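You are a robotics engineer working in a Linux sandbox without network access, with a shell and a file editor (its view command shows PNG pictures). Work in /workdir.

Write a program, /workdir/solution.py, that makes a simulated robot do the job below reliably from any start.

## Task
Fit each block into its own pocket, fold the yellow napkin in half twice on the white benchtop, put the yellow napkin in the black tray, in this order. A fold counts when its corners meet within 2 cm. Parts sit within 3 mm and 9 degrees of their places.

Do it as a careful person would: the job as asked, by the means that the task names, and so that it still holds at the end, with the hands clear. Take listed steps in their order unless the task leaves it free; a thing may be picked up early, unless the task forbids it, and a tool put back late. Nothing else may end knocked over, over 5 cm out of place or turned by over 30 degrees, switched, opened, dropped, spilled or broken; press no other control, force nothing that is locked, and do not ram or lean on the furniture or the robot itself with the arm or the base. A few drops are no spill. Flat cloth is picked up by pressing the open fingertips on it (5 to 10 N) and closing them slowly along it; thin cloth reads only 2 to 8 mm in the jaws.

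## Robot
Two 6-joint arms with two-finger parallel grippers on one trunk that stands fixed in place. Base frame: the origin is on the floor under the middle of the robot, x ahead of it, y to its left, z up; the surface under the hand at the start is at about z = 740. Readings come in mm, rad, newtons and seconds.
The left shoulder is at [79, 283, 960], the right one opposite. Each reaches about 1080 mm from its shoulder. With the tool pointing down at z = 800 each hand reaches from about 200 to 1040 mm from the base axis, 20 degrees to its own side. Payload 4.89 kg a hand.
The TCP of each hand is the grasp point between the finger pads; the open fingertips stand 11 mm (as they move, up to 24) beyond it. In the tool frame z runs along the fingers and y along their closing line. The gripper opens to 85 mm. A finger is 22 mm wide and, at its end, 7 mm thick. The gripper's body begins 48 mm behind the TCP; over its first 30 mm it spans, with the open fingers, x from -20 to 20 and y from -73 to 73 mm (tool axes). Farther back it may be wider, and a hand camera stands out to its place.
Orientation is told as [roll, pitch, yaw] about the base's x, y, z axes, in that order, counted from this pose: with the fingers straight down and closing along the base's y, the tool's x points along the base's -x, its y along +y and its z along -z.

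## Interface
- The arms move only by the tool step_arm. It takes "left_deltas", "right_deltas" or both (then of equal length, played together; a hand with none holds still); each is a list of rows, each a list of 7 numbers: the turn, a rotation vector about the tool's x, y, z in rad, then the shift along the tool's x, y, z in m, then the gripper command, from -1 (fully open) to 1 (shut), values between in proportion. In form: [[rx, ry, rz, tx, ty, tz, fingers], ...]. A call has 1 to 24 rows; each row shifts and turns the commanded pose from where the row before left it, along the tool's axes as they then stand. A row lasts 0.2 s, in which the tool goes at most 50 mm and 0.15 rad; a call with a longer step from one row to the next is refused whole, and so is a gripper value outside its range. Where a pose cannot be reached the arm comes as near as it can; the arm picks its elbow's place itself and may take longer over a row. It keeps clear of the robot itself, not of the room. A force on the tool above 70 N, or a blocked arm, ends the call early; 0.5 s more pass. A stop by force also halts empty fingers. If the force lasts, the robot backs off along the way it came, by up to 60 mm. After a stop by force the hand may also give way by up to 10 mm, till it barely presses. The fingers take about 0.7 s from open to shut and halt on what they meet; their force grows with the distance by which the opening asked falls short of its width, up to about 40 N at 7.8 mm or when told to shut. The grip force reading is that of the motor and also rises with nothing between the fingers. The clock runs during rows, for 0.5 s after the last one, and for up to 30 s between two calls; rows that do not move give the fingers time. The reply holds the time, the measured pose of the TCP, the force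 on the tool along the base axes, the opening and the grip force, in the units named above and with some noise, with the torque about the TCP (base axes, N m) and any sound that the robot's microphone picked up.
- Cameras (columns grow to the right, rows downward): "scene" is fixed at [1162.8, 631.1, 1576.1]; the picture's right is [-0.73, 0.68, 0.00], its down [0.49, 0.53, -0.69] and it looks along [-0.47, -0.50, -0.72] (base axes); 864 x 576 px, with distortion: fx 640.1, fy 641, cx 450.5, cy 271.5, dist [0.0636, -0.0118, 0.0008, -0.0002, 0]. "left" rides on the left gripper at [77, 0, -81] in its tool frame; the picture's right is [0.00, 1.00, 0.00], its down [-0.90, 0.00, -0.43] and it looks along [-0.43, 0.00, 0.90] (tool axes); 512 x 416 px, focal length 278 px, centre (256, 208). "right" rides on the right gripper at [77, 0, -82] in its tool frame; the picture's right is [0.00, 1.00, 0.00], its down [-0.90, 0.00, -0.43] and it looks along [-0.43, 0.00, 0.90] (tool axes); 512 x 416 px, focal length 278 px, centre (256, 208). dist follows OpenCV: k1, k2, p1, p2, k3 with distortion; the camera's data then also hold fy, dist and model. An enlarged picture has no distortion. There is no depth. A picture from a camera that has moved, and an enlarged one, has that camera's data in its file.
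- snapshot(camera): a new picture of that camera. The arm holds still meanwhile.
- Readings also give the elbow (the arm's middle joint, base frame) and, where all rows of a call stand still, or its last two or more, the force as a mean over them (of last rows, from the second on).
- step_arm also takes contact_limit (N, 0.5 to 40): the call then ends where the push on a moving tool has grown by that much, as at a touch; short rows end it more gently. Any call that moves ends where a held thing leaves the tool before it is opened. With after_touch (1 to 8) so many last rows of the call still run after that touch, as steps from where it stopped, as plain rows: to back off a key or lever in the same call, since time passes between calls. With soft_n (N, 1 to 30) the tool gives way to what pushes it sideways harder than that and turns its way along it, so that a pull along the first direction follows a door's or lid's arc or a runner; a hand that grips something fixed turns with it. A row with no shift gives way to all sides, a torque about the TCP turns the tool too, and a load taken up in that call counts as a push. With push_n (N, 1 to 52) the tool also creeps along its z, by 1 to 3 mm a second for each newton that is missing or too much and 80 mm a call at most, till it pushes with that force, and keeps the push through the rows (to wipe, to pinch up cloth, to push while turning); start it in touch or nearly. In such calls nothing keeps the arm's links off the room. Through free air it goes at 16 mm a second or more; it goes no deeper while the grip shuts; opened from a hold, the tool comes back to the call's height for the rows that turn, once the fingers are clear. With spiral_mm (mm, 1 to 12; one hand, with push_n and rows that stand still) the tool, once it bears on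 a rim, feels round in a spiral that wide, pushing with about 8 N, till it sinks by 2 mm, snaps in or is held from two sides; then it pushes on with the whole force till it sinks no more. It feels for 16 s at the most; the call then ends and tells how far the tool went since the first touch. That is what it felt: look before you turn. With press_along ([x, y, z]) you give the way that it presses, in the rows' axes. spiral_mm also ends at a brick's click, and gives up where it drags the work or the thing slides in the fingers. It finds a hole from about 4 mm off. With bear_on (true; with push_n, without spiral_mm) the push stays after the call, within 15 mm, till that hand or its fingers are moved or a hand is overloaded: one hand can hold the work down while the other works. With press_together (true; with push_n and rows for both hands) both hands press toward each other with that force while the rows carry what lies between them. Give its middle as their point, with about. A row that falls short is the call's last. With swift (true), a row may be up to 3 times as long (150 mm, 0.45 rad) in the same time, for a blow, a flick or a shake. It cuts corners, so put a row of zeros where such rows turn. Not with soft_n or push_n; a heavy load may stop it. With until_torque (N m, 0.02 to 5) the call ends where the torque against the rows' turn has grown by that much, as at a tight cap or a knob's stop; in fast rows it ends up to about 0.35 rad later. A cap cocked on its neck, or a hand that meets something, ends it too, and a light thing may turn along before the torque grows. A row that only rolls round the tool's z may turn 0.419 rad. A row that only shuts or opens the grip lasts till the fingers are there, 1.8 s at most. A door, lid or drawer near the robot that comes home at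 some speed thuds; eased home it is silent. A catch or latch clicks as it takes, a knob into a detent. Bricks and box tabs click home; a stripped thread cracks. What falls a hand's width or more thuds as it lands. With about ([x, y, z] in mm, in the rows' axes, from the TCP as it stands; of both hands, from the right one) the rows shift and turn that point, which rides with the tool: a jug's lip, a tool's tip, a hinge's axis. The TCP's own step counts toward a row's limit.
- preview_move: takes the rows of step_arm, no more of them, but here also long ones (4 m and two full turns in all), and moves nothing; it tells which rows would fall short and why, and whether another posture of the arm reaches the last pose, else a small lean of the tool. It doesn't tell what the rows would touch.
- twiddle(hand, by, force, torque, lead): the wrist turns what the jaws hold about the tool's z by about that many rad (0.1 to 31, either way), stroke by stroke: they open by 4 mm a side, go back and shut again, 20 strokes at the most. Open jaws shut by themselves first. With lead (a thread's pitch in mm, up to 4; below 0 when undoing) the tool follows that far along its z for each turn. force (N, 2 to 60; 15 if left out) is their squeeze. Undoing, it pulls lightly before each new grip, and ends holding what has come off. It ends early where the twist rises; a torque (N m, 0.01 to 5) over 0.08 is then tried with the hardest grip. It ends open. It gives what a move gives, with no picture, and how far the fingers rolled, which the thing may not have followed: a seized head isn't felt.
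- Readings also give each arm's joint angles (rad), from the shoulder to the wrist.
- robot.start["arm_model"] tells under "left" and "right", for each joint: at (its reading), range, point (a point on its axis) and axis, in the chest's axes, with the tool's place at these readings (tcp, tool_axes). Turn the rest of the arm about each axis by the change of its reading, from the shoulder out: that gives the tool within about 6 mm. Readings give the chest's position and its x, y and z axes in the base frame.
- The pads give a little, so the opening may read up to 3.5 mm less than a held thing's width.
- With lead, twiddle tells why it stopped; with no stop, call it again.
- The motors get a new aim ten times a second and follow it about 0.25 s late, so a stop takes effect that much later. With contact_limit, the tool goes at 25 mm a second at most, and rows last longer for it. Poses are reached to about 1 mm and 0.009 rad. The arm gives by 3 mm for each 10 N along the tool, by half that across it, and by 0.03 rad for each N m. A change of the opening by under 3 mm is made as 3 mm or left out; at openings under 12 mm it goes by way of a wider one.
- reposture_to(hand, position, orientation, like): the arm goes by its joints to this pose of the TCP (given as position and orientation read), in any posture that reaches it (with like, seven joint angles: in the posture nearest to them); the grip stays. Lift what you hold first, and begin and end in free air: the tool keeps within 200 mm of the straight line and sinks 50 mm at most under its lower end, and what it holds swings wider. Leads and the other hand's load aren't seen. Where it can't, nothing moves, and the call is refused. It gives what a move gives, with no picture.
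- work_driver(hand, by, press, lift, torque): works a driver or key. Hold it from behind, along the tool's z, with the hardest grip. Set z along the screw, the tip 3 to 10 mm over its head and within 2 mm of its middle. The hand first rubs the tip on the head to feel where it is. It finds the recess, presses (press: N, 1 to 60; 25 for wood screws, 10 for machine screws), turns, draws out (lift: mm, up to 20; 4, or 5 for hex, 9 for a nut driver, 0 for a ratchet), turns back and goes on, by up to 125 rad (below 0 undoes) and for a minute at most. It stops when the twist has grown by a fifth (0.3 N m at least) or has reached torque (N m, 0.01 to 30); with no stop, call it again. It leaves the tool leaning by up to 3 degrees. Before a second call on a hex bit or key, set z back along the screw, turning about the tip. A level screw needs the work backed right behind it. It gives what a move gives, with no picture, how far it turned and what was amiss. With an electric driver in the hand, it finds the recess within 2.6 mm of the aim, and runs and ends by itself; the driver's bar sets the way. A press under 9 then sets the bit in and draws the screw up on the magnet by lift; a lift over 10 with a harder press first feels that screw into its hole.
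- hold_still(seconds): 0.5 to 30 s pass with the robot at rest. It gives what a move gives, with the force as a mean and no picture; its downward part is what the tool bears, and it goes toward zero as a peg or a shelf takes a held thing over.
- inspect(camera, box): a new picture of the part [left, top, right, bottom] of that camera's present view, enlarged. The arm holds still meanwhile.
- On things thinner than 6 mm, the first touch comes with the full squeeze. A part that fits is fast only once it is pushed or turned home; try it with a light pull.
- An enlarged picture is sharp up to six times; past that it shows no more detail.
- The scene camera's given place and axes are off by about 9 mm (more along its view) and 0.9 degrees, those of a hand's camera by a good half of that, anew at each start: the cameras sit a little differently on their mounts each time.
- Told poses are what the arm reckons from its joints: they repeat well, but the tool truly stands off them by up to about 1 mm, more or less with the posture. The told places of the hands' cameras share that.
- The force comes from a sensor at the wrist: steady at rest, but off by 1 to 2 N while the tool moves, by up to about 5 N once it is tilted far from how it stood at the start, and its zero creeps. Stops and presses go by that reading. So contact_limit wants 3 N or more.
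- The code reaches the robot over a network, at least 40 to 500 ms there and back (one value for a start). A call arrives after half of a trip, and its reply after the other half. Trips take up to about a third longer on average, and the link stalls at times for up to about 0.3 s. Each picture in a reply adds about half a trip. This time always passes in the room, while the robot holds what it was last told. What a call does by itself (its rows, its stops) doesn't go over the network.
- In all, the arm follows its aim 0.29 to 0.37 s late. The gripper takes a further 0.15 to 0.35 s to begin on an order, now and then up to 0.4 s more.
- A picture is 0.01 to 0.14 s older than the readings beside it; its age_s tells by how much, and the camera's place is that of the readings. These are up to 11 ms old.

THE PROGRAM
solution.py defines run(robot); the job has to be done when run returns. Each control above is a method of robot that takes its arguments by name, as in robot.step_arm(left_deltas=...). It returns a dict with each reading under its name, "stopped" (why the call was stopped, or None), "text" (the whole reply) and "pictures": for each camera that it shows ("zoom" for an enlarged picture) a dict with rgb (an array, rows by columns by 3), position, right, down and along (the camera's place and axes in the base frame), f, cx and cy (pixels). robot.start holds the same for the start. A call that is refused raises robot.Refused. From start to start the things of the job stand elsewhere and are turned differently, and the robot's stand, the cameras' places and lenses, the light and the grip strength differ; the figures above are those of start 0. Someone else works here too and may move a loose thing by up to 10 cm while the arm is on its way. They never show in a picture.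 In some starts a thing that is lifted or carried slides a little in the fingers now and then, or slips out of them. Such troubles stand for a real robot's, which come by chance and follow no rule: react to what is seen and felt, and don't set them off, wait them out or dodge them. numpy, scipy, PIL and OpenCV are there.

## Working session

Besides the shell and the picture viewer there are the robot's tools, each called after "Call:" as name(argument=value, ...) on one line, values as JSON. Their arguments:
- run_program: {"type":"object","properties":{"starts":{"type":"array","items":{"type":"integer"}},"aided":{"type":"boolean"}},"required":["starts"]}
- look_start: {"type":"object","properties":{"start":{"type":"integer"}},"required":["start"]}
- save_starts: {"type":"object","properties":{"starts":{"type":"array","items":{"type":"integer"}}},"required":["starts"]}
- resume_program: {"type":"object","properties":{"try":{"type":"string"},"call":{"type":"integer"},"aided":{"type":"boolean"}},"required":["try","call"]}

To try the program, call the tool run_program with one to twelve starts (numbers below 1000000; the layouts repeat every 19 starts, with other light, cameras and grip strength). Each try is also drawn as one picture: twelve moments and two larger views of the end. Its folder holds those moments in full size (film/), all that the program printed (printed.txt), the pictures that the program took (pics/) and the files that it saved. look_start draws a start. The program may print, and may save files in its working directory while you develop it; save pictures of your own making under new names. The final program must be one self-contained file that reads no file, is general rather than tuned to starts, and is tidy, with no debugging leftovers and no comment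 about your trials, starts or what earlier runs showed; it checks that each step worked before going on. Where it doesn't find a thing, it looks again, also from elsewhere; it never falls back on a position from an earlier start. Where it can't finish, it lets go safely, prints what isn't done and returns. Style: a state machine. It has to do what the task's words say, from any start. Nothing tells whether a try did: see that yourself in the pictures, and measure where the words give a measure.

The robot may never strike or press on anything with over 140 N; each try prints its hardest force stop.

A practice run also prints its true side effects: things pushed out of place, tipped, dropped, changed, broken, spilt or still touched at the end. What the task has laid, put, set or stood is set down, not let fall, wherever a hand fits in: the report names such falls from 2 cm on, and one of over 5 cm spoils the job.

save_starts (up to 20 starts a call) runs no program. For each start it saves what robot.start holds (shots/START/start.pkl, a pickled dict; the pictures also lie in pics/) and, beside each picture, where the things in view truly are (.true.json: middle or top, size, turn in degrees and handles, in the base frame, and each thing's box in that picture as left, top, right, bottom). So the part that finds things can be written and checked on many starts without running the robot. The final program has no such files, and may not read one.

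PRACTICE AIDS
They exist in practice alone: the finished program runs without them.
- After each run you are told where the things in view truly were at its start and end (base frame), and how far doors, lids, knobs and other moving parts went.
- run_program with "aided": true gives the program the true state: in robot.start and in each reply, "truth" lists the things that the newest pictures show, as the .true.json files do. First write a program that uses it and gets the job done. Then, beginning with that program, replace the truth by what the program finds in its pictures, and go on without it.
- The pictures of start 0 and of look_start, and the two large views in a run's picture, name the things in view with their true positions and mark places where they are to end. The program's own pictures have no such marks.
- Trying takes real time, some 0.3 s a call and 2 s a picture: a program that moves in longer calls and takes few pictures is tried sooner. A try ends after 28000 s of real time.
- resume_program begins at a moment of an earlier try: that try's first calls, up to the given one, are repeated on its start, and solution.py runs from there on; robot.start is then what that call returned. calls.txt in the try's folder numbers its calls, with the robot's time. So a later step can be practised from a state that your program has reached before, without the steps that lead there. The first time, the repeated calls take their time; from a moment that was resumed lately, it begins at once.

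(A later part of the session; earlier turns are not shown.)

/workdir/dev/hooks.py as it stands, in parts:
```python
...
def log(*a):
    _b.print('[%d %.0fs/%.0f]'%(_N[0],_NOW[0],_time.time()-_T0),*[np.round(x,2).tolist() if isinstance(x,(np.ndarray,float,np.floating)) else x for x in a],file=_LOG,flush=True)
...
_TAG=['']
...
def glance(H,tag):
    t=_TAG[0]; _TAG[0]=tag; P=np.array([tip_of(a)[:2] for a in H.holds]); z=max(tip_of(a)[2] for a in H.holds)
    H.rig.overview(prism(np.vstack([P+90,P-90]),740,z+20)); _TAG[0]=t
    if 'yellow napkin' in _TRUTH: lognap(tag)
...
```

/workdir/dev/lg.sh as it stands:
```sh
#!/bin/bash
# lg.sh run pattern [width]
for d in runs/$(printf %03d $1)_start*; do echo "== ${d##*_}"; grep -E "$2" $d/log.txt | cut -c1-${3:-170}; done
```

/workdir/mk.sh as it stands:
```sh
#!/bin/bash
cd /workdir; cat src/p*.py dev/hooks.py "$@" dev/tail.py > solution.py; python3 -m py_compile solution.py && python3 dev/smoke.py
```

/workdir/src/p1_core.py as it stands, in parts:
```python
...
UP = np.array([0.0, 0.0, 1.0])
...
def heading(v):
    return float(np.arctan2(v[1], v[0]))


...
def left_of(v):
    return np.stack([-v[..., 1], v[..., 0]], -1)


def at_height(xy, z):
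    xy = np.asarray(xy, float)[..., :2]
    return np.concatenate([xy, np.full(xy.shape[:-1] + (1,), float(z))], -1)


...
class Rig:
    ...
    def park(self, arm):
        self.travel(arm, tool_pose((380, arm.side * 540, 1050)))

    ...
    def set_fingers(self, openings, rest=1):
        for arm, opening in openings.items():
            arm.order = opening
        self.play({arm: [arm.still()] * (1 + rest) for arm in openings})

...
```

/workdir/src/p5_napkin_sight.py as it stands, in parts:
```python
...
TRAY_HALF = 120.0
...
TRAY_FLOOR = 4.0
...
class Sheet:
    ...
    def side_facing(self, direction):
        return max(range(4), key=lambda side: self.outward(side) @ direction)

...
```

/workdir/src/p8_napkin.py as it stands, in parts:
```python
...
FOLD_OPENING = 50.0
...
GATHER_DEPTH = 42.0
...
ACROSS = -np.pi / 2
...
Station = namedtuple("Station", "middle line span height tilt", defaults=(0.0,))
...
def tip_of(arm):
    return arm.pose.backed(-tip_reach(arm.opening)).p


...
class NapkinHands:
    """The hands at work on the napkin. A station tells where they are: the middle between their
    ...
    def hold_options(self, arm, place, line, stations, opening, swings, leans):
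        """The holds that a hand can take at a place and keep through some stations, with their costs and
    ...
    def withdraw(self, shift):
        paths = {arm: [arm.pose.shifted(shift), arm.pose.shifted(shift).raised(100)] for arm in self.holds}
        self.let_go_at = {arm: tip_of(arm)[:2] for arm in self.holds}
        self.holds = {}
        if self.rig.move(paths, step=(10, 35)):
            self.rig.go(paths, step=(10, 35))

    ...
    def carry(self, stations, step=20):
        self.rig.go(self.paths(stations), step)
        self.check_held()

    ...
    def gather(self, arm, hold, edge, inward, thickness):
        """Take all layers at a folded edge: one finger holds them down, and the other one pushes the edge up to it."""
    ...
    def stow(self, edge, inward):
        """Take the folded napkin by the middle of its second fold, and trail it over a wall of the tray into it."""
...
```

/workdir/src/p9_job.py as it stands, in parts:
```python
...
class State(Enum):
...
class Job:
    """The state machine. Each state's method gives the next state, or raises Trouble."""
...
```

```bash
cd /workdir; cat src/p5*.py; cat dev/hooks.py; cat dev/resume.py; cat dev/x9.py
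```

```text
# ---------------------------------------------------------------- seeing the tray and the bench

TRAY_HALF = 120.0
TRAY_HEIGHT = 30.0
TRAY_FLOOR = 4.0
TRAY_OUTLINE = quad(TRAY_HALF, TRAY_HALF, TRAY_HALF)
TRAY_POINTS = np.vstack([at_height(np.linspace(a, b, 48), z) for z in (8, 19, TRAY_HEIGHT)
                         for a, b in zip(TRAY_OUTLINE, np.roll(TRAY_OUTLINE, -1, 0))])
TRAY = namedtuple("Solid", "corners")(np.vstack([at_height(TRAY_OUTLINE, TRAY_HEIGHT), at_height(grown(TRAY_OUTLINE, -4), 0)]))


def spot_tray(picture, colours):
    """The frame at the middle of the tray's underside, from a dark square in a lighter surround; None if
    there is none in view."""
    dark = colours.bright < 0.42 * np.percentile(colours.bright, 95)
    layer = WORKSPACE.draw(picture, np.where(dark, 1, -1), BENCH_Z + 0.7 * TRAY_HEIGHT)
    offsets = Plan((-216, -216), (217, 217), WORKSPACE.cell).places
    best = (1.4, None)
    for yaw in np.radians(np.arange(-45, 45, 3)):
        out = np.abs(offsets @ turn(yaw)[:2, :2]).max(-1) - TRAY_HALF
        inner, outer = (out <= 0) & (out > -60), (out > 0) & (out < 28)
        score = cv2.filter2D(layer, -1, inner / inner.sum() - outer / outer.sum(), borderType=cv2.BORDER_CONSTANT)
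        if score.max() > best[0]:
            best = (score.max(), Frame(at_height(WORKSPACE.places.reshape(-1, 2)[score.argmax()], BENCH_Z), turn(yaw)))
    return best[1]


def track_tray(picture, colours, last, hidden=None):
    """The tray's exact frame, from where it last stood or else from a search of the picture."""
    for guess in (last, spot_tray(picture, colours)):
        if guess is not None:
            fit = fit_block(picture, TRAY, guess, on_level(8, 0.05), (12, 8, 5, 3), hidden)
            if fit.support > 0.5 and fit.error < 1.5:
                return fit.frame
    return None


def bench_front(picture, colours):
    """The x at which the white benchtop begins; None if its front edge is not in view."""
    bright = WORKSPACE.draw(picture, colours.bright / np.percentile(colours.bright, 95))
    pale = (WORKSPACE.draw(picture, colours.bench()) > 0.5) & (bright > 0.45)
    first = pale.argmax(0)
    before = bright[np.maximum(first - 5, 0), np.arange(len(first))]
    rows = first[(first > 5) & (before > 0) & (before < 0.3)]
    votes = np.convolve(np.bincount(rows, minlength=8), np.ones(7), "same")
    if votes.max() < 75:
        return None
    return float(WORKSPACE.low[0] + WORKSPACE.cell * (np.median(rows[np.abs(rows - votes.argmax()) <= 4]) - 0.5))


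# ---------------------------------------------------------------- seeing the napkin

NAPKIN_SIDE = 340.0
NAPKIN_HUE = 46.0
PLAID_PITCH = 34.0
PLAID_STRIPE = 10.0
OUTLINE_STEP = 2.5

Hem = namedtuple("Hem", "points span cornered")


def yellowness(colours):
    """Saturation in the napkin's hue; shading leaves it alone."""
    off = np.abs((colours.hue - NAPKIN_HUE + 180) % 360 - 180)
    lit = np.clip(colours.bright / np.percentile(colours.bright, 95) * (1 + 2 * colours.saturation) * 8 - 2.4, 0, 1)
    return np.float32(colours.saturation * lit * np.clip((17 + 0.9 / (colours.saturation + 0.01) - off) / 5, 0, 1))


def signed_area(polygon):
    return float((left_of(polygon) * np.roll(polygon, -1, 0)).sum() / 2)


def resampled(loop, step):
    loop = np.vstack([loop, loop[:1]])
    run = np.r_[0, np.cumsum(length(np.diff(loop, axis=0)))]
    return np.column_stack([np.interp(np.arange(0, run[-1], step), run, c) for c in loop.T])


def stretches(flags):
    """The index ranges in which a closed chain of flags is set."""
    shift = int(np.argmin(flags))
    labels, count = ndimage.label(np.roll(flags, -shift))
    return [np.flatnonzero(labels == k + 1) + shift for k in range(count)]


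def see_cloth(picture, colours, plan, excluded):
    """The napkin in a picture, or None."""
    yellow = plan.draw(picture, yellowness(colours) * ~excluded, BENCH_Z + 2)
    near = cv2.dilate(yellow, disc(4 / plan.cell))
    mask = morph(yellow > np.maximum(0.05, 0.3 * near), cv2.MORPH_CLOSE, 10 / plan.cell)
    for part in blobs(morph(mask, cv2.MORPH_OPEN, 2 / plan.cell), 6000 / plan.cell ** 2):
        if np.percentile(yellow[part], 85) > 0.3:
            return Cloth(plan, yellow, ndimage.binary_fill_holes(part), plan.draw(picture, np.ones(excluded.shape), BENCH_Z + 2) > 0.5)
    return None


class Cloth:
    """The napkin as a picture shows it from above: its outline (anticlockwise), area and free hems."""

    def __init__(self, plan, yellow, mask, seen):
        self.plan, self.yellow, self.mask = plan, yellow, mask
        contour = max(cv2.findContours(np.uint8(mask), cv2.RETR_EXTERNAL, cv2.CHAIN_APPROX_NONE)[0], key=len)
        loop = ndimage.gaussian_filter1d(plan.place(contour[:, 0]), 1.5, axis=0, mode="wrap")
        self.outline = resampled(loop if signed_area(loop) > 0 else loop[::-1], OUTLINE_STEP)
        self.area = signed_area(self.outline)
        self.middle = (self.outline.min(0) + self.outline.max(0)) / 2
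        self.whole = bool(plan.read(plan.room(seen), self.outline).min() > 4 + plan.cell)
        self.depth = plan.room(mask)
        self.hems = self.find_hems()

    def bends(self, reach):
        """The angle by which the outline turns at each point, over so many points either way."""
        before = self.outline - np.roll(self.outline, reach, 0)
        after = np.roll(self.outline, -reach, 0) - self.outline
        return np.arctan2((left_of(before) * after).sum(1), (before * after).sum(1))

    def hem_scores(self):
        """How well the plaid inside each point of the outline matches that of a hem, for the hems that
        end in a yellow band and for those that end in a pale one."""
        reach = int(0.5 * PLAID_PITCH / OUTLINE_STEP)
        chain = np.stack([np.roll(self.outline, -k, 0) for k in range(-reach, reach + 1)], 1)
        tangent = unit(chain[:, -1] - chain[:, 0])
        depths = np.arange(4.0, 46.0, 1.5)
        along = np.linspace(-0.5, 0.5, 12, endpoint=False) * PLAID_PITCH
        grid = (chain.mean(1)[:, None, None] + depths[:, None, None] * left_of(tangent)[:, None, None]
                + along[:, None] * tangent[:, None, None])
        profile = self.plan.read(self.yellow, grid).mean(2)
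        inside = self.plan.read(self.mask, grid).mean((1, 2)) > 0.93
        swing = profile.std(1) / np.maximum(profile.mean(1), 0.05)
        profile = unit(profile - profile.mean(1, keepdims=True))
        scores = []
        for stripe_at in (PLAID_PITCH - PLAID_STRIPE / 2, PLAID_STRIPE / 2):
            each = []
            for shift in (-2.5, 0, 2.5):
                off = np.abs((depths - stripe_at - shift + PLAID_PITCH / 2) % PLAID_PITCH - PLAID_PITCH / 2)
                template = np.clip((off - PLAID_STRIPE / 2) / 5, -0.5, 0.5)
                each.append(profile @ unit(template - template.mean()))
            scores.append(np.max(each, 0) * inside * np.clip(swing / 0.22, 0, 1))
        return scores

    def find_hems(self):
        hems = []
        count = len(self.outline)
        for score in self.hem_scores():
            good = (ndimage.median_filter(score, 5, mode="wrap") > 0.75) & (np.abs(self.bends(7)) < 0.6)
            for run in stretches(good):
                if len(run) * OUTLINE_STEP >= 25:
                    (first, starts), (last, ends) = self.hem_end(run[::-1]), self.hem_end(run)
                    points = self.outline[np.arange(first, last + 1) % count]
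                    hems.append(Hem(points, OUTLINE_STEP * (len(points) - 1), (starts, ends)))
        return sorted(hems, key=lambda hem: -hem.span)

    def hem_end(self, run):
        """Follows a hem on for as long as it keeps straight; tells where it ends, and whether in a corner."""
        count, way = len(self.outline), int(np.sign(run[-1] - run[0]))
        last = self.outline[run[-min(len(run), 16):] % count]
        tangent = unit(last[-1] - last[0])
        inward = way * left_of(tangent)
        end = run[-1]
        while abs(end - run[-1]) < 14 and abs((self.outline[(end + way) % count] - last.mean(0)) @ inward) < 3.5:
            end += way
        onward = unit(self.outline[(end + 14 * way) % count] - self.outline[(end + 2 * way) % count])
        return end, bool(onward @ inward > 0.93)

    def rectangle(self):
        """The corners (anticlockwise) of the four-sided figure that runs along most of the outline."""
        corners = cv2.boxPoints(cv2.minAreaRect(np.float32(self.outline))).astype(float)
        corners = corners if signed_area(corners) > 0 else corners[::-1]
        for tolerance in (25, 10, 5):
            lines = []
            for a, b in zip(corners, np.roll(corners, -1, 0)):
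                along, off = (self.outline - a) @ unit(b - a), (self.outline - a) @ left_of(unit(b - a))
                near = (np.abs(off) < tolerance) & (along > 10) & (along < length(b - a) - 10)
                if near.sum() < 10:
                    return corners
                vx, vy, x, y = cv2.fitLine(np.float32(self.outline[near]), cv2.DIST_HUBER, 0, 0.01, 0.01).ravel()
                lines.append(np.cross((x, y, 1), (x + vx, y + vy, 1)))
            meets = np.cross(np.roll(lines, 1, 0), lines)
            corners = meets[:, :2] / meets[:, 2:]
        return corners

    def misfit(self, corners):
        """How far the outline strays from a figure at the worst, and how far it keeps from its corners."""
        return max(np.abs(outside_by(corners, self.outline)).max(), length(self.outline[:, None] - corners).min(0).max() / 1.4)

    def rim(self, point, way):
        """Where a ray from a point on the cloth leaves it."""
        ray = point + np.arange(0, 1.5 * NAPKIN_SIDE, 0.5)[:, None] * way
        return ray[(self.plan.read(self.mask, ray) > 0.5).argmin()]

    def thread(self, point, way):
        """Places on a line from rim to rim, and the length of cloth up to each, counted from the middle of a pale stripe."""
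        start = self.rim(point, -way)
        run = np.arange(0, max(length(self.rim(point, way) - start), 2.0))
        places = start + run[:, None] * way
        band = np.linspace(-0.5, 0.5, 12, endpoint=False)[:, None] * PLAID_PITCH * left_of(way)
        profile = self.plan.read(self.yellow, places[:, None] + band).mean(1)
        wave = (ndimage.uniform_filter1d(profile, int(PLAID_PITCH)) - profile) * np.exp(-2j * np.pi * run / PLAID_PITCH)
        phase = np.unwrap(np.angle(ndimage.gaussian_filter1d(wave, 16, mode="constant")))
        trusted = np.clip(run, min(45, run[-1] / 2), max(run[-1] - 45, run[-1] / 2))
        return places, run + PLAID_PITCH * np.interp(trusted, run, phase) / (2 * np.pi)


class Weave:
    """Parallel lines across the napkin's top layer, with the length of cloth from the hem at their
    start to each of their places, as the plaid tells it. Of two opposite hems one is pale. `lacks` is
    the cloth that is missing at each line's start and end; below zero, a lower layer sticks out."""

    def __init__(self, cloth, points, way, pale_first, least):
        self.places, counts = zip(*(cloth.thread(point, way) for point in points))
        readings = []
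        for pale in (True, False) if pale_first is None else (pale_first,):
            lengths = [count + (0.5 if pale else -0.5) * PLAID_STRIPE for count in counts]
            lengths = [own - PLAID_PITCH * np.floor((own[0] - least) / PLAID_PITCH) for own in lengths]
            lacks = np.array([(own[0], NAPKIN_SIDE - own[-1]) for own in lengths])
            readings.append((np.abs(lacks[:, 0] - 1).sum(), pale, lengths, lacks))
        _, self.pale_first, self.lengths, self.lacks = min(readings, key=lambda reading: reading[0])

    def place(self, line, cloth_length):
        return self.places[line][np.abs(self.lengths[line] - cloth_length).argmin()]


class Sheet:
    """The napkin as a four-sided figure; side k runs anticlockwise from corner k."""

    def __init__(self, cloth):
        self.cloth = cloth
        self.corners = cloth.rectangle()
        self.sides = np.roll(self.corners, -1, 0) - self.corners
        self.misfit = cloth.misfit(self.corners)

    def way(self, side):
        return unit(self.sides[side % 4] - self.sides[(side + 2) % 4])

    def outward(self, side):
        return -left_of(self.way(side))

    def side_facing(self, direction):
        return max(range(4), key=lambda side: self.outward(side) @ direction)

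    def measures(self, along, across, tolerance, side=0):
        """Whether the figure is a rectangle of this size."""
        sides = np.roll(self.sides, -side, 0)
        square = np.abs((unit(sides) * np.roll(unit(sides), 1, 0)).sum(1)).max() < 0.12
        return square and (np.abs(length(sides).reshape(2, 2) - (along, across)) < tolerance).all()

    def weave(self, side, lines, pale_first=None, least=-8):
        """Lines that run along a side, from near it to near the opposite one."""
        first, last = (self.corners[k % 4] + self.sides[k % 4] / 2 for k in (side, side + 2))
        inset = 24 * unit(last - first)
        return Weave(self.cloth, np.linspace(first + inset, last - inset, lines), self.way(side), pale_first, least)

    def open_from(self, side):
        """The weave along a side if the napkin lies smooth from the hem at that side's start to beyond
        its middle, and no more than a pleat's worth is missing at the far end; else None."""
        if not self.measures(NAPKIN_SIDE - 40, NAPKIN_SIDE - 6, (50, 22), side):
            return None
        along, across = self.weave(side, 5), self.weave(side - 1, 7).lacks[:5]
        smooth = np.abs(along.lacks[:, 0]).max() < 12 and np.abs(np.median(along.lacks[:, 0])) < 6
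        return along if smooth and np.abs(across).max() < 12 and along.lacks[:, 1].max() < 95 else None

    def fold_ends(self, weave, cloth_length, inset):
        """Places just inside the two ends of the line across a weave that has so much cloth before it."""
        ends = [weave.place(line, cloth_length) for line in (0, -1)]
        out = unit(ends[0] - ends[1])
        return [self.cloth.rim(end, way) - inset * way for end, way in zip(ends, (out, -out))]
# ---- dev hooks
import builtins as _b, traceback as _tbk, pickle as _pk, time as _time, os as _os
_LOG=open('log.txt','w'); _T0=_time.time(); _N=[0]; _TRUTH={}; _NOW=[0.0]
def log(*a):
    _b.print('[%d %.0fs/%.0f]'%(_N[0],_NOW[0],_time.time()-_T0),*[np.round(x,2).tolist() if isinstance(x,(np.ndarray,float,np.floating)) else x for x in a],file=_LOG,flush=True)
def _note(r):
    for t in r.get('truth',[]) or []: _TRUTH[t['name']]=t
_call=Rig.call
def _logged(self,control,**kw):
    _N[0]+=1
    r=_call(self,control,**kw); _note(r); _NOW[0]=r.get('t') or _NOW[0]
    if control not in('snapshot','inspect'):
        arms=[a for a in self.arms if a.name+'_deltas' in kw]
        extra=[l for l in r['text'].split('\n') if not l.startswith(('t:','left_','right_','chest','left joints','right joints'))]
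        log(' ',control,max([len(v) for k,v in kw.items() if k.endswith('deltas')]+[0]),{k:v for k,v in kw.items() if not k.endswith('deltas')} or '',
            *['%s p%s a%s f%s t%.2f w%.1f'%(a.name[0],a.pose.p.tolist(),tool_angles(a.pose).round(3).tolist(),a.force.round(1).tolist(),a.torque[0],a.opening) for a in arms],*[e[:200] for e in extra])
    else:
        name=list(r['pictures'])[0]; d=dict(r['pictures'][name]); 
        d['rgb']=cv2.imencode('.png',d['rgb'])[1]
        _os.makedirs('k',exist_ok=True)
        _pk.dump(dict(data=d,camera=kw['camera'],truth=r.get('truth'),reply={k:v for k,v in self.reply.items() if k not in('pictures','text','truth')},
                      fix={a.name:(a.fix.p,a.fix.R) for a in self.arms},mount={a.name:(a.mount.p,a.mount.R) for a in self.arms},tag=_TAG[0],tint=_SC[0].tints.get(kw['camera']) if _SC[0] else None),open('k/%03d.pkl'%_N[0],'wb'))
        log('  pic',kw['camera'],_TAG[0])
    return r
_TAG=['']
Rig.call=_logged
_init=Rig.__init__
def _init2(self,robot):
    _init(self,robot); _note(robot.start); log('begin',_time.strftime('%H:%M:%S'))
Rig.__init__=_init2
def print(*a): log('PRINT',*a)
def _tb(sh):
    t=_TRUTH.get(sh.name+' block')
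    if not t: return None
    R=turn(np.radians(t['yaw'])); c=(sh.section.max(0)+sh.section.min(0))/2
    return Frame(np.array(t['centre'])-R@at_height(c,0),R)
_SC=[None]
def _wrapstate(name):
    f=getattr(Job,name)
    def g(self):
        _SC[0]=self.scene; _TAG[0]=name; h=self.block_hand
        log('STATE',name,h.shape.name if h.shape and 'block' in name else '')
        r=f(self)
        if name=='choose_block' and r is State.TAKE_BLOCK: log('GRIP',h.shape.name,'pocket' if h.for_pocket else 'STAGE','w',h.grip.width,'cost',h.grip.cost,np.degrees(tool_angles(h.grip.hold)).round())
        if name=='find_blocks': log('FOUND',len(self.scene.seated),{s.name[:4]:(round(float(length(f.p-_tb(s).p)),1) if _tb(s) else '?') for s,f in self.scene.loose.items()})
        return r
    setattr(Job,name,g)
for _s in State:
    if hasattr(Job,_s.name.lower()): _wrapstate(_s.name.lower())
_ch=BlockHand.check_hold
def _ch2(self,p,c):
    e=self.held(); old=self.hold; _ch(self,p,c); t=_tb(self.shape)
    log('HOLD',self.shape.name,'CHANGED' if self.hold is not old else 'kept','now-exp',self.held().p-e.p,np.degrees(rotvec_of(self.held().R@e.R.T)).round(),'true-exp',(t.p-e.p) if t else '',_TRUTH.get(self.shape.name+' block',{}).get('tilt'))
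BlockHand.check_hold=_ch2
_tr=Scene.track
def _tr2(self,shape,least):
    f=self.loose[shape]; r=_tr(self,shape,least); t=_tb(shape)
    log('TRACK',shape.name,least,'LOST' if r is None else 'ok','true-last',(t.p-f.p) if t else '', 'true-seen',(t.p-r.p) if t and r else ''); return r
Scene.track=_tr2
def nap(): return _TRUTH['yellow napkin']
def own(): return np.array(nap()['own_corners'])
def lognap(tag):
    n=nap(); O=own(); log('NAP',tag,np.int32(O).tolist(),'open',n['lies_open'],'top',n['top_z'])
def gaps(tag):
    O=own(); D=length(O[:,None]-O); log('GAPS',tag,np.int32(D[np.triu_indices(4,1)]).tolist(),'MAX %.0f'%D.max())
_sn=Job.see_napkin
def _sn2(self):
    s=_sn(self); c=s.cloth; aided='yellow napkin' in _TRUTH
    if aided: lognap(_TAG[0])
    log('CLOTH area',c.area/340**2,'sides',np.int32(length(s.sides)),'misfit %.0f'%s.misfit,'hems',[(int(h.span),sum(h.cornered)) for h in c.hems[:4]])
    try:
        if c.area>0.7*340**2: log('LACKS',[np.int32(np.round(s.weave(k,5).lacks[:,0])).tolist() for k in range(4)],[bool(s.open_from(k)) for k in range(4)])
        if _TAG[0]=='check_half':
            k=s.side_facing((-1,0)); log('LEDGES',self.pale_on_top,np.int32(np.round(s.weave(k+1,5,self.pale_on_top,-24).lacks.T*[[-1],[1]])).tolist(),'along',np.int32(np.round(s.weave(k,4,least=-14).lacks.T)).tolist())
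        if _TAG[0]=='check_tray': log('TRAY',np.int32(self.scene.tray.local(at_height(s.corners,740))[:,:2]).tolist(),np.int32(np.array(nap()['corners'])-[*_TRUTH['kit tray']['top'][:2],740]).tolist() if aided else '')
    except Exception as e: log('ERR',repr(e))
    if _TAG[0].startswith('check'):
        if aided: gaps(_TAG[0])
        O=own()[:,:2] if aided else s.corners
        if _TAG[0]=='check_half': O=s.corners
        t=_TAG[0]; _TAG[0]='s_'+t; self.rig.overview(prism(np.vstack([s.corners+25,s.corners-25]),740,770)); _TAG[0]=t
    return s
Job.see_napkin=_sn2
def glance(H,tag):
    t=_TAG[0]; _TAG[0]=tag; P=np.array([tip_of(a)[:2] for a in H.holds]); z=max(tip_of(a)[2] for a in H.holds)
    H.rig.overview(prism(np.vstack([P+90,P-90]),740,z+20)); _TAG[0]=t
    if 'yellow napkin' in _TRUTH: lognap(tag)
_pi=NapkinHands.pinch
def _pi2(self,g,*f):
    log('PINCH line %.2f cost %.2f'%(g.line-ACROSS,g.cost),*[(a.name[0],g.places[a].round().tolist(),np.round(h,2).tolist(),'corner at %.0f'%length(own()[:,:2]-g.places[a]).min() if 'yellow napkin' in _TRUTH else '') for a,h in g.holds.items()])
    try: _pi(self,g,*f)
    finally: log('PINCHED',[a.opening for a in g.holds])
    if g.opening>=FOLD_OPENING:
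        t=_TAG[0]; _TAG[0]='p_'+t
        for a in g.holds:
            p=tip_of(a); y=a.pose.R[:,1]; self.rig.view(a,np.array([p+70*y,p-70*y,p+UP*30,p-UP*20]))
        _TAG[0]=t
NapkinHands.pinch=_pi2
_ga=NapkinHands.gather
def _ga2(self,arm,*a):
    try: _ga(self,arm,*a)
    finally: log('GATHERED',arm.opening)
    t=_TAG[0]; _TAG[0]='p_'+t; p=tip_of(arm); y=arm.pose.R[:,1]; self.rig.view(arm,np.array([p+50*y,p-50*y,p+UP*30,p-UP*20])); _TAG[0]=t
NapkinHands.gather=_ga2
_ha=NapkinHands.hang
def _ha2(self,here,start):
    _ha(self,here,start)
    if _TAG[0]!='spread': glance(self,'h_'+_TAG[0])
NapkinHands.hang=_ha2
_dt=NapkinHands.draw_taut
def _dt2(self,s):
    r=_dt(self,s); log('TAUT',r); return r
NapkinHands.draw_taut=_dt2
_D={'model': {'left': {'at': [0.05637, 0.22811, 0.0, 1.54165, 1.77064, 1.57045, 0.0562], 'range': [[-2.96706, 2.96706], [-1.65806, 1.95477], [0.0, 0.0], [0.03491, 2.86234], [-1.15192, 4.76475], [-2.96706, 2.96706], [-3.05433, 3.05433]], 'point': [[60.0, 420.0, 0.0], [52.2, 282.2, 0.0], [52.2, 282.2, 0.0], [155.5, 407.6, 414.0], [539.2, 386.0, 336.5], [532.1, 259.2, 336.5], [632.0, 253.5, 236.6]], 'axis': [[0.0, 0.0, -1.0], [0.0563, 0.9984, 0.0], [0.0, 0.0, 0.0], [0.0563, 0.9984, 0.0], [-0.0563, -0.9984, 0.0], [0.9984, -0.0563, 0.0009], [-0.0008, 0.0003, 1.0]], 'slides': [False, False, False, False, False, False, False], 'tcp': [632.1, 253.5, 94.6], 'tool_axes': [[-1.0, 0.0001, -0.0008], [0.0001, 1.0, -0.0003], [0.0008, -0.0003, -1.0]]}, 'right': {'at': [-0.09495, 0.24051, 0.0, 1.71391, 1.95512, 1.57097, -0.09477], 'range': [[-2.96706, 2.96706], [-1.65806, 1.95477], [0.0, 0.0], [0.03491, 2.86234], [-1.15192, 4.76475], [-2.96706, 2.96706], [-3.05433, 3.05433]], 'point': [[60.0, -420.0, 0.0], [73.1, -282.6, 0.0], [73.1, -282.6, 0.0], [161.4, -422.6, 412.8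], [523.3, -457.1, 266.0], [535.3, -330.7, 266.0], [635.0, -340.2, 166.1]], 'axis': [[0.0, 0.0, 1.0], [0.0948, 0.9955, 0.0], [0.0, 0.0, 0.0], [0.0948, 0.9955, 0.0], [-0.0948, -0.9955, 0.0], [-0.9955, 0.0948, -0.0006], [0.0006, -0.0002, -1.0]], 'slides': [False, False, False, False, False, False, False], 'tcp': [635.0, -340.2, 24.1], 'tool_axes': [[-1.0, 0.0001, -0.0006], [0.0001, 1.0, -0.0002], [0.0006, -0.0002, -1.0]]}}, 'chest': [0.1, 0.1, 960.1], 'fix': [[-3.3265528304944127, -0.7284228611250457, -0.35675427953181627], [[0.999994875993356, 0.00038769098928279105, 0.0031776851211895276], [-0.0003715248396605019, 0.9999869951134364, -0.0050864106493441735], [-0.0031796157513315363, 0.0050852039975870685, 0.9999820152102621]]], 'tints': {'scene': [1.0186335403726707, 1.0272108843537415, 0.9540000000000001], 'left': [1.0870445344129556, 1.008298755186722, 0.9054054054054054]}, 'board': [955.0, 77.0, 40.0], 'tray': [770.0, -486.0]}
def resumed(robot):
    _pk.dump(_D,open('shim.pkl','wb'))
    class P:
        Refused=robot.Refused
        def __getattr__(s,n): return getattr(robot,n)
    p=P(); r=dict(robot.hold_still(seconds=0.5)); pics={}
    for c in ('left','right','scene'):
        q=robot.snapshot(camera=c); pics[c]=q['pictures'][c]; _note(q)
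    r.update(arm_model=_D['model'],pictures=pics); r['chest position']=_D['chest']; p.start=r
    job=Job(p); S=job.scene; job.rig.left.fix=Frame(*_D['fix']); S.tints.update({k:np.array(v) for k,v in _D['tints'].items()})
    S.board=Frame([*_D['board'][:2],760],turn(np.radians(_D['board'][2]))); S.tray=Frame([*_D['tray'],740]); S.front=_D['tray'][0]-197; S.seated=set(SHAPES)
    _SC[0]=S; return job
def run(robot):
    resumed(robot).run(State.CHECK_QUARTER)
def run(robot):
    job=resumed(robot); job.napkin_hint=np.array([690,-215.]); job.closed_corner=np.array([780,-300.])
    VISITS_ALLOWED[State.SHAKE_OUT]=0; VISITS_ALLOWED[State.FIND_BLOCKS]=0; VISITS_ALLOWED[State.STOW]=1
    job.run(State.CHECK_QUARTER)
```

```bash
cd /workdir; cat > dev/s1.py <<'EOF'
H_DRAG=62
def _stow(self, edge, inward):
    tray, arm = self.scene.tray, self.rig.right
    line = heading(left_of(inward))
    way = max(map(towards, tray.yaw + np.arange(4) * np.pi / 2), key=lambda w: -w @ inward)
    rim, last = -TRAY_HALF, TRAY_HALF - 22 - GATHER_DEPTH
    path = [(rim - 10, H_DRAG, 0.6), (rim + 40, H_DRAG, 0.6), (last - 40, 36, 0.5), (last, TRAY_FLOOR + 12, 0.3)]
    stations = [Station(tray.p[:2] + way * run, heading(way) + ACROSS, 0, height, -tilt) for run, height, tilt in path]
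    options = self.hold_options(arm, edge + 20 * inward, line, [stations[0], stations[-1]], FOLD_OPENING, (0,), (0,))
    _, hold, _ = min(options, key=lambda o: o[0])
    log('HOLD', hold, line, edge)
    self.gather(arm, hold, edge, inward, 2.0)
    tip = tip_of(arm)[:2]
    self.carry([Station(tip - 6 * inward, line, 0, 14, -0.1), Station(tip - 38 * inward, line, 0, H_DRAG - 4, -0.55)], step=10)
    glance(self, 'h_stow')
    self.carry(stations[:2], step=10)
    glance(self, 'h_stow')
    self.carry(stations[2:], step=10)
    glance(self, 'h_stow')
    self.rig.set_fingers({arm: 26})
    self.withdraw(8 * at_height(way, 0) + 25 * UP)
NapkinHands.stow=_stow
def _jstow(self):
    _TAG[0]='stow'
    sheet, hands = self.sheet, self.napkin_hands
    outward = sheet.outward(sheet.side_facing((0, -1)))
    self.rig.park(self.rig.left)
    hands.stow(sheet.cloth.rim(sheet.corners.mean(0), outward), -outward)
    self.napkin_hint = self.scene.tray.p[:2]
    return State.CHECK_TRAY
Job.stow=_jstow
EOF
./mk.sh dev/resume.py dev/s1.py dev/x9.py; cat dev/sh.py; cat dev/L.sh
```

```text
smoke ok
import sys,pickle,glob,numpy as np,cv2
# sh.py cols width run[,run..] sel[,sel..]   sel = number or tag prefix ; run = 005_10
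cols,w=int(sys.argv[1]),int(sys.argv[2]); ims=[]
for r in sys.argv[3].split(','):
    a,b=r.split('_'); d=f'runs/{int(a):03d}_start{b}'
    for f in sorted(glob.glob(d+'/k/*.pkl')):
        k=pickle.load(open(f,'rb')); n=int(f.split('/')[-1][:-4])
        if any((s.isdigit() and int(s)==n) or (not s.isdigit() and k['tag'].startswith(s)) or s=='all' for s in sys.argv[4].split(',')):
            im=cv2.imdecode(k['data']['rgb'],1)[...,::-1].copy()
            im=np.uint8(np.clip(im*(225/max(40,np.percentile(im,99))),0,255))
            dd=k['data']; R=np.column_stack([dd['right'],dd['down'],dd['along']])
            for t in k['truth'] or []:
                if 'own_corners' in t and len(sys.argv)<6:
                    for i,c in enumerate(t['own_corners']):
                        q=(np.array(c)-dd['position'])@R
                        if q[2]>10:
                            p=(int(dd['cx']+dd['f']*q[0]/q[2]),int(dd['cy']+dd['f']*q[1]/q[2]))
                            cv2.circle(im,p,4,(0,0,255),1); cv2.putText(im,str(i),(p[0]+4,p[1]-4),0,.5,(0,0,255),1)
            im=cv2.resize(im,(w,int(w*416/512)),interpolation=cv2.INTER_AREA)
            cv2.putText(im,f"{b} {n} {k['tag']}",(4,14),0,.45,(0,255,0),1); ims.append(im)
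while len(ims)%cols: ims.append(ims[0]*0)
cv2.imwrite('v/a.png',np.vstack([np.hstack(ims[i:i+cols]) for i in range(0,len(ims),cols)]))
#!/bin/bash
/workdir/dev/lg.sh $1 'STATE (sp|sh|fo|sto|ma)|TRAY|NAP [lc]|LACKS|LEDGES|GAPS|PINCHED|TAUT|PRINT|CRASH|GATH' 190 | sed -E 's/^\[([0-9]+) [^]]*\]/\1/; s/, /,/g; s/look_at_napkin //'
```

Call:
resume_program(try="035_start15", call=373, aided=true)

```text
start 15: the program ran to its end; ended at 751 s after 27 calls; force stops 0; side effects: none; picture: runs/042_start15/film.png
truly, at the start (base frame, mm): block board middle [955.0, 77.0, 750.0], turned 40.0 degrees; square block middle [925.0, 253.0, 761.0], turned 166.0 degrees; round block middle [708.0, 32.0, 761.0], turned -103.0 degrees; hexagonal block middle [652.0, -49.0, 761.0], turned -45.0 degrees; triangular block middle [817.0, 362.0, 761.0], turned 133.0 degrees; oblong block middle [677.0, 112.0, 761.0], turned -30.0 degrees; half-round block middle [810.0, 13.0, 761.0], turned -86.0 degrees; pentagonal block middle [741.0, 303.0, 761.0], turned 18.0 degrees; oval block middle [792.0, 108.0, 761.0], turned -159.0 degrees; trapezoid block middle [647.0, 395.0, 761.0], turned -75.0 degrees; yellow napkin middle [818.0, -199.0, 760.0], its own corners [[808.0, -108.0, 741.0], [742.0, -179.0, 741.0], [819.0, -292.0, 741.0], [905.0, -139.0, 741.0]], 27% lying open; white benchtop top [925.0, -150.0, 740.0], turned -90.0 degrees; kit tray top [770.0, -485.0, 744.0], turned -90.0 degrees; black tray middle [770.0, -485.0, 755.0], turned -90.0 degrees
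truly, at the end (base frame, mm): block board middle [955.0, 77.0, 750.0], turned 40.0 degrees; square block middle [877.0, 84.0, 768.0], turned 129.0 degrees; round block middle [919.0, 119.0, 768.0], turned -95.0 degrees; hexagonal block middle [962.0, 155.0, 768.0], turned -21.0 degrees; triangular block middle [910.0, 37.0, 768.0], turned 160.0 degrees; oblong block middle [955.0, 77.0, 768.0], turned 39.0 degrees; half-round block middle [997.0, 114.0, 768.0], turned 40.0 degrees; pentagonal block middle [948.0, 0.0, 768.0], turned -33.0 degrees; oval block middle [990.0, 34.0, 768.0], turned -141.0 degrees; trapezoid block middle [1034.0, 69.0, 768.0], turned 40.0 degrees; yellow napkin middle [763.0, -487.0, 747.0], its own corners [[676.0, -416.0, 746.0], [693.0, -401.0, 745.0], [681.0, -422.0, 759.0], [682.0, -413.0, 754.0]], 27% lying open; white benchtop top [925.0, -150.0, 740.0], turned -90.0 degrees; kit tray top [771.0, -486.0, 744.0], turned -90.0 degrees; black tray middle [771.0, -486.0, 755.0], turned -90.0 degrees
```

```bash
cd /workdir; dev/lg.sh 42 'PRINT|CRASH|GAPS|GATHER|TRAY|HOLD|NAP' 200; python3 dev/sh.py 3 500 42_15 s_check_quarter,p_stow,h_stow,s_check_tray
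```

```text
== start15
[4 712s/8] NAP check_quarter [[603, -154, 742], [620, -142, 741], [614, -140, 755], [615, -138, 747]] open 0.27 top 756.0
[4 712s/9] GAPS check_quarter [20, 22, 20, 15, 8, 8] MAX 22
[6 717s/15] HOLD Hold(yaw=3.141592653589793, pitch=0) -3.12 [696.44, -307.27]
[9 728s/47] GATHERED 6.3
[12 730s/67] NAP h_stow [[600, -209, 741], [615, -194, 741], [605, -203, 753], [608, -198, 748]] open 0.22 top 810.0
[14 734s/92] NAP h_stow [[675, -302, 741], [691, -288, 741], [678, -299, 748], [683, -292, 747]] open 0.21 top 818.0
[16 738s/117] NAP h_stow [[676, -416, 747], [693, -401, 745], [680, -422, 759], [682, -413, 754]] open 0.24 top 775.0
[22 751s/145] NAP check_tray [[676, -416, 746], [693, -401, 745], [681, -422, 759], [682, -413, 754]] open 0.27 top 763.0
[22 751s/145] TRAY [[-94, 83], [-77, -103], [82, -88], [94, 75]] [[-95, 70, 6], [-83, -89, 11], [76, -85, 7], [72, 78, 6]]
[22 751s/145] GAPS check_tray [22, 15, 10, 27, 18, 10] MAX 28
[23 751s/146] PRINT Done.
```

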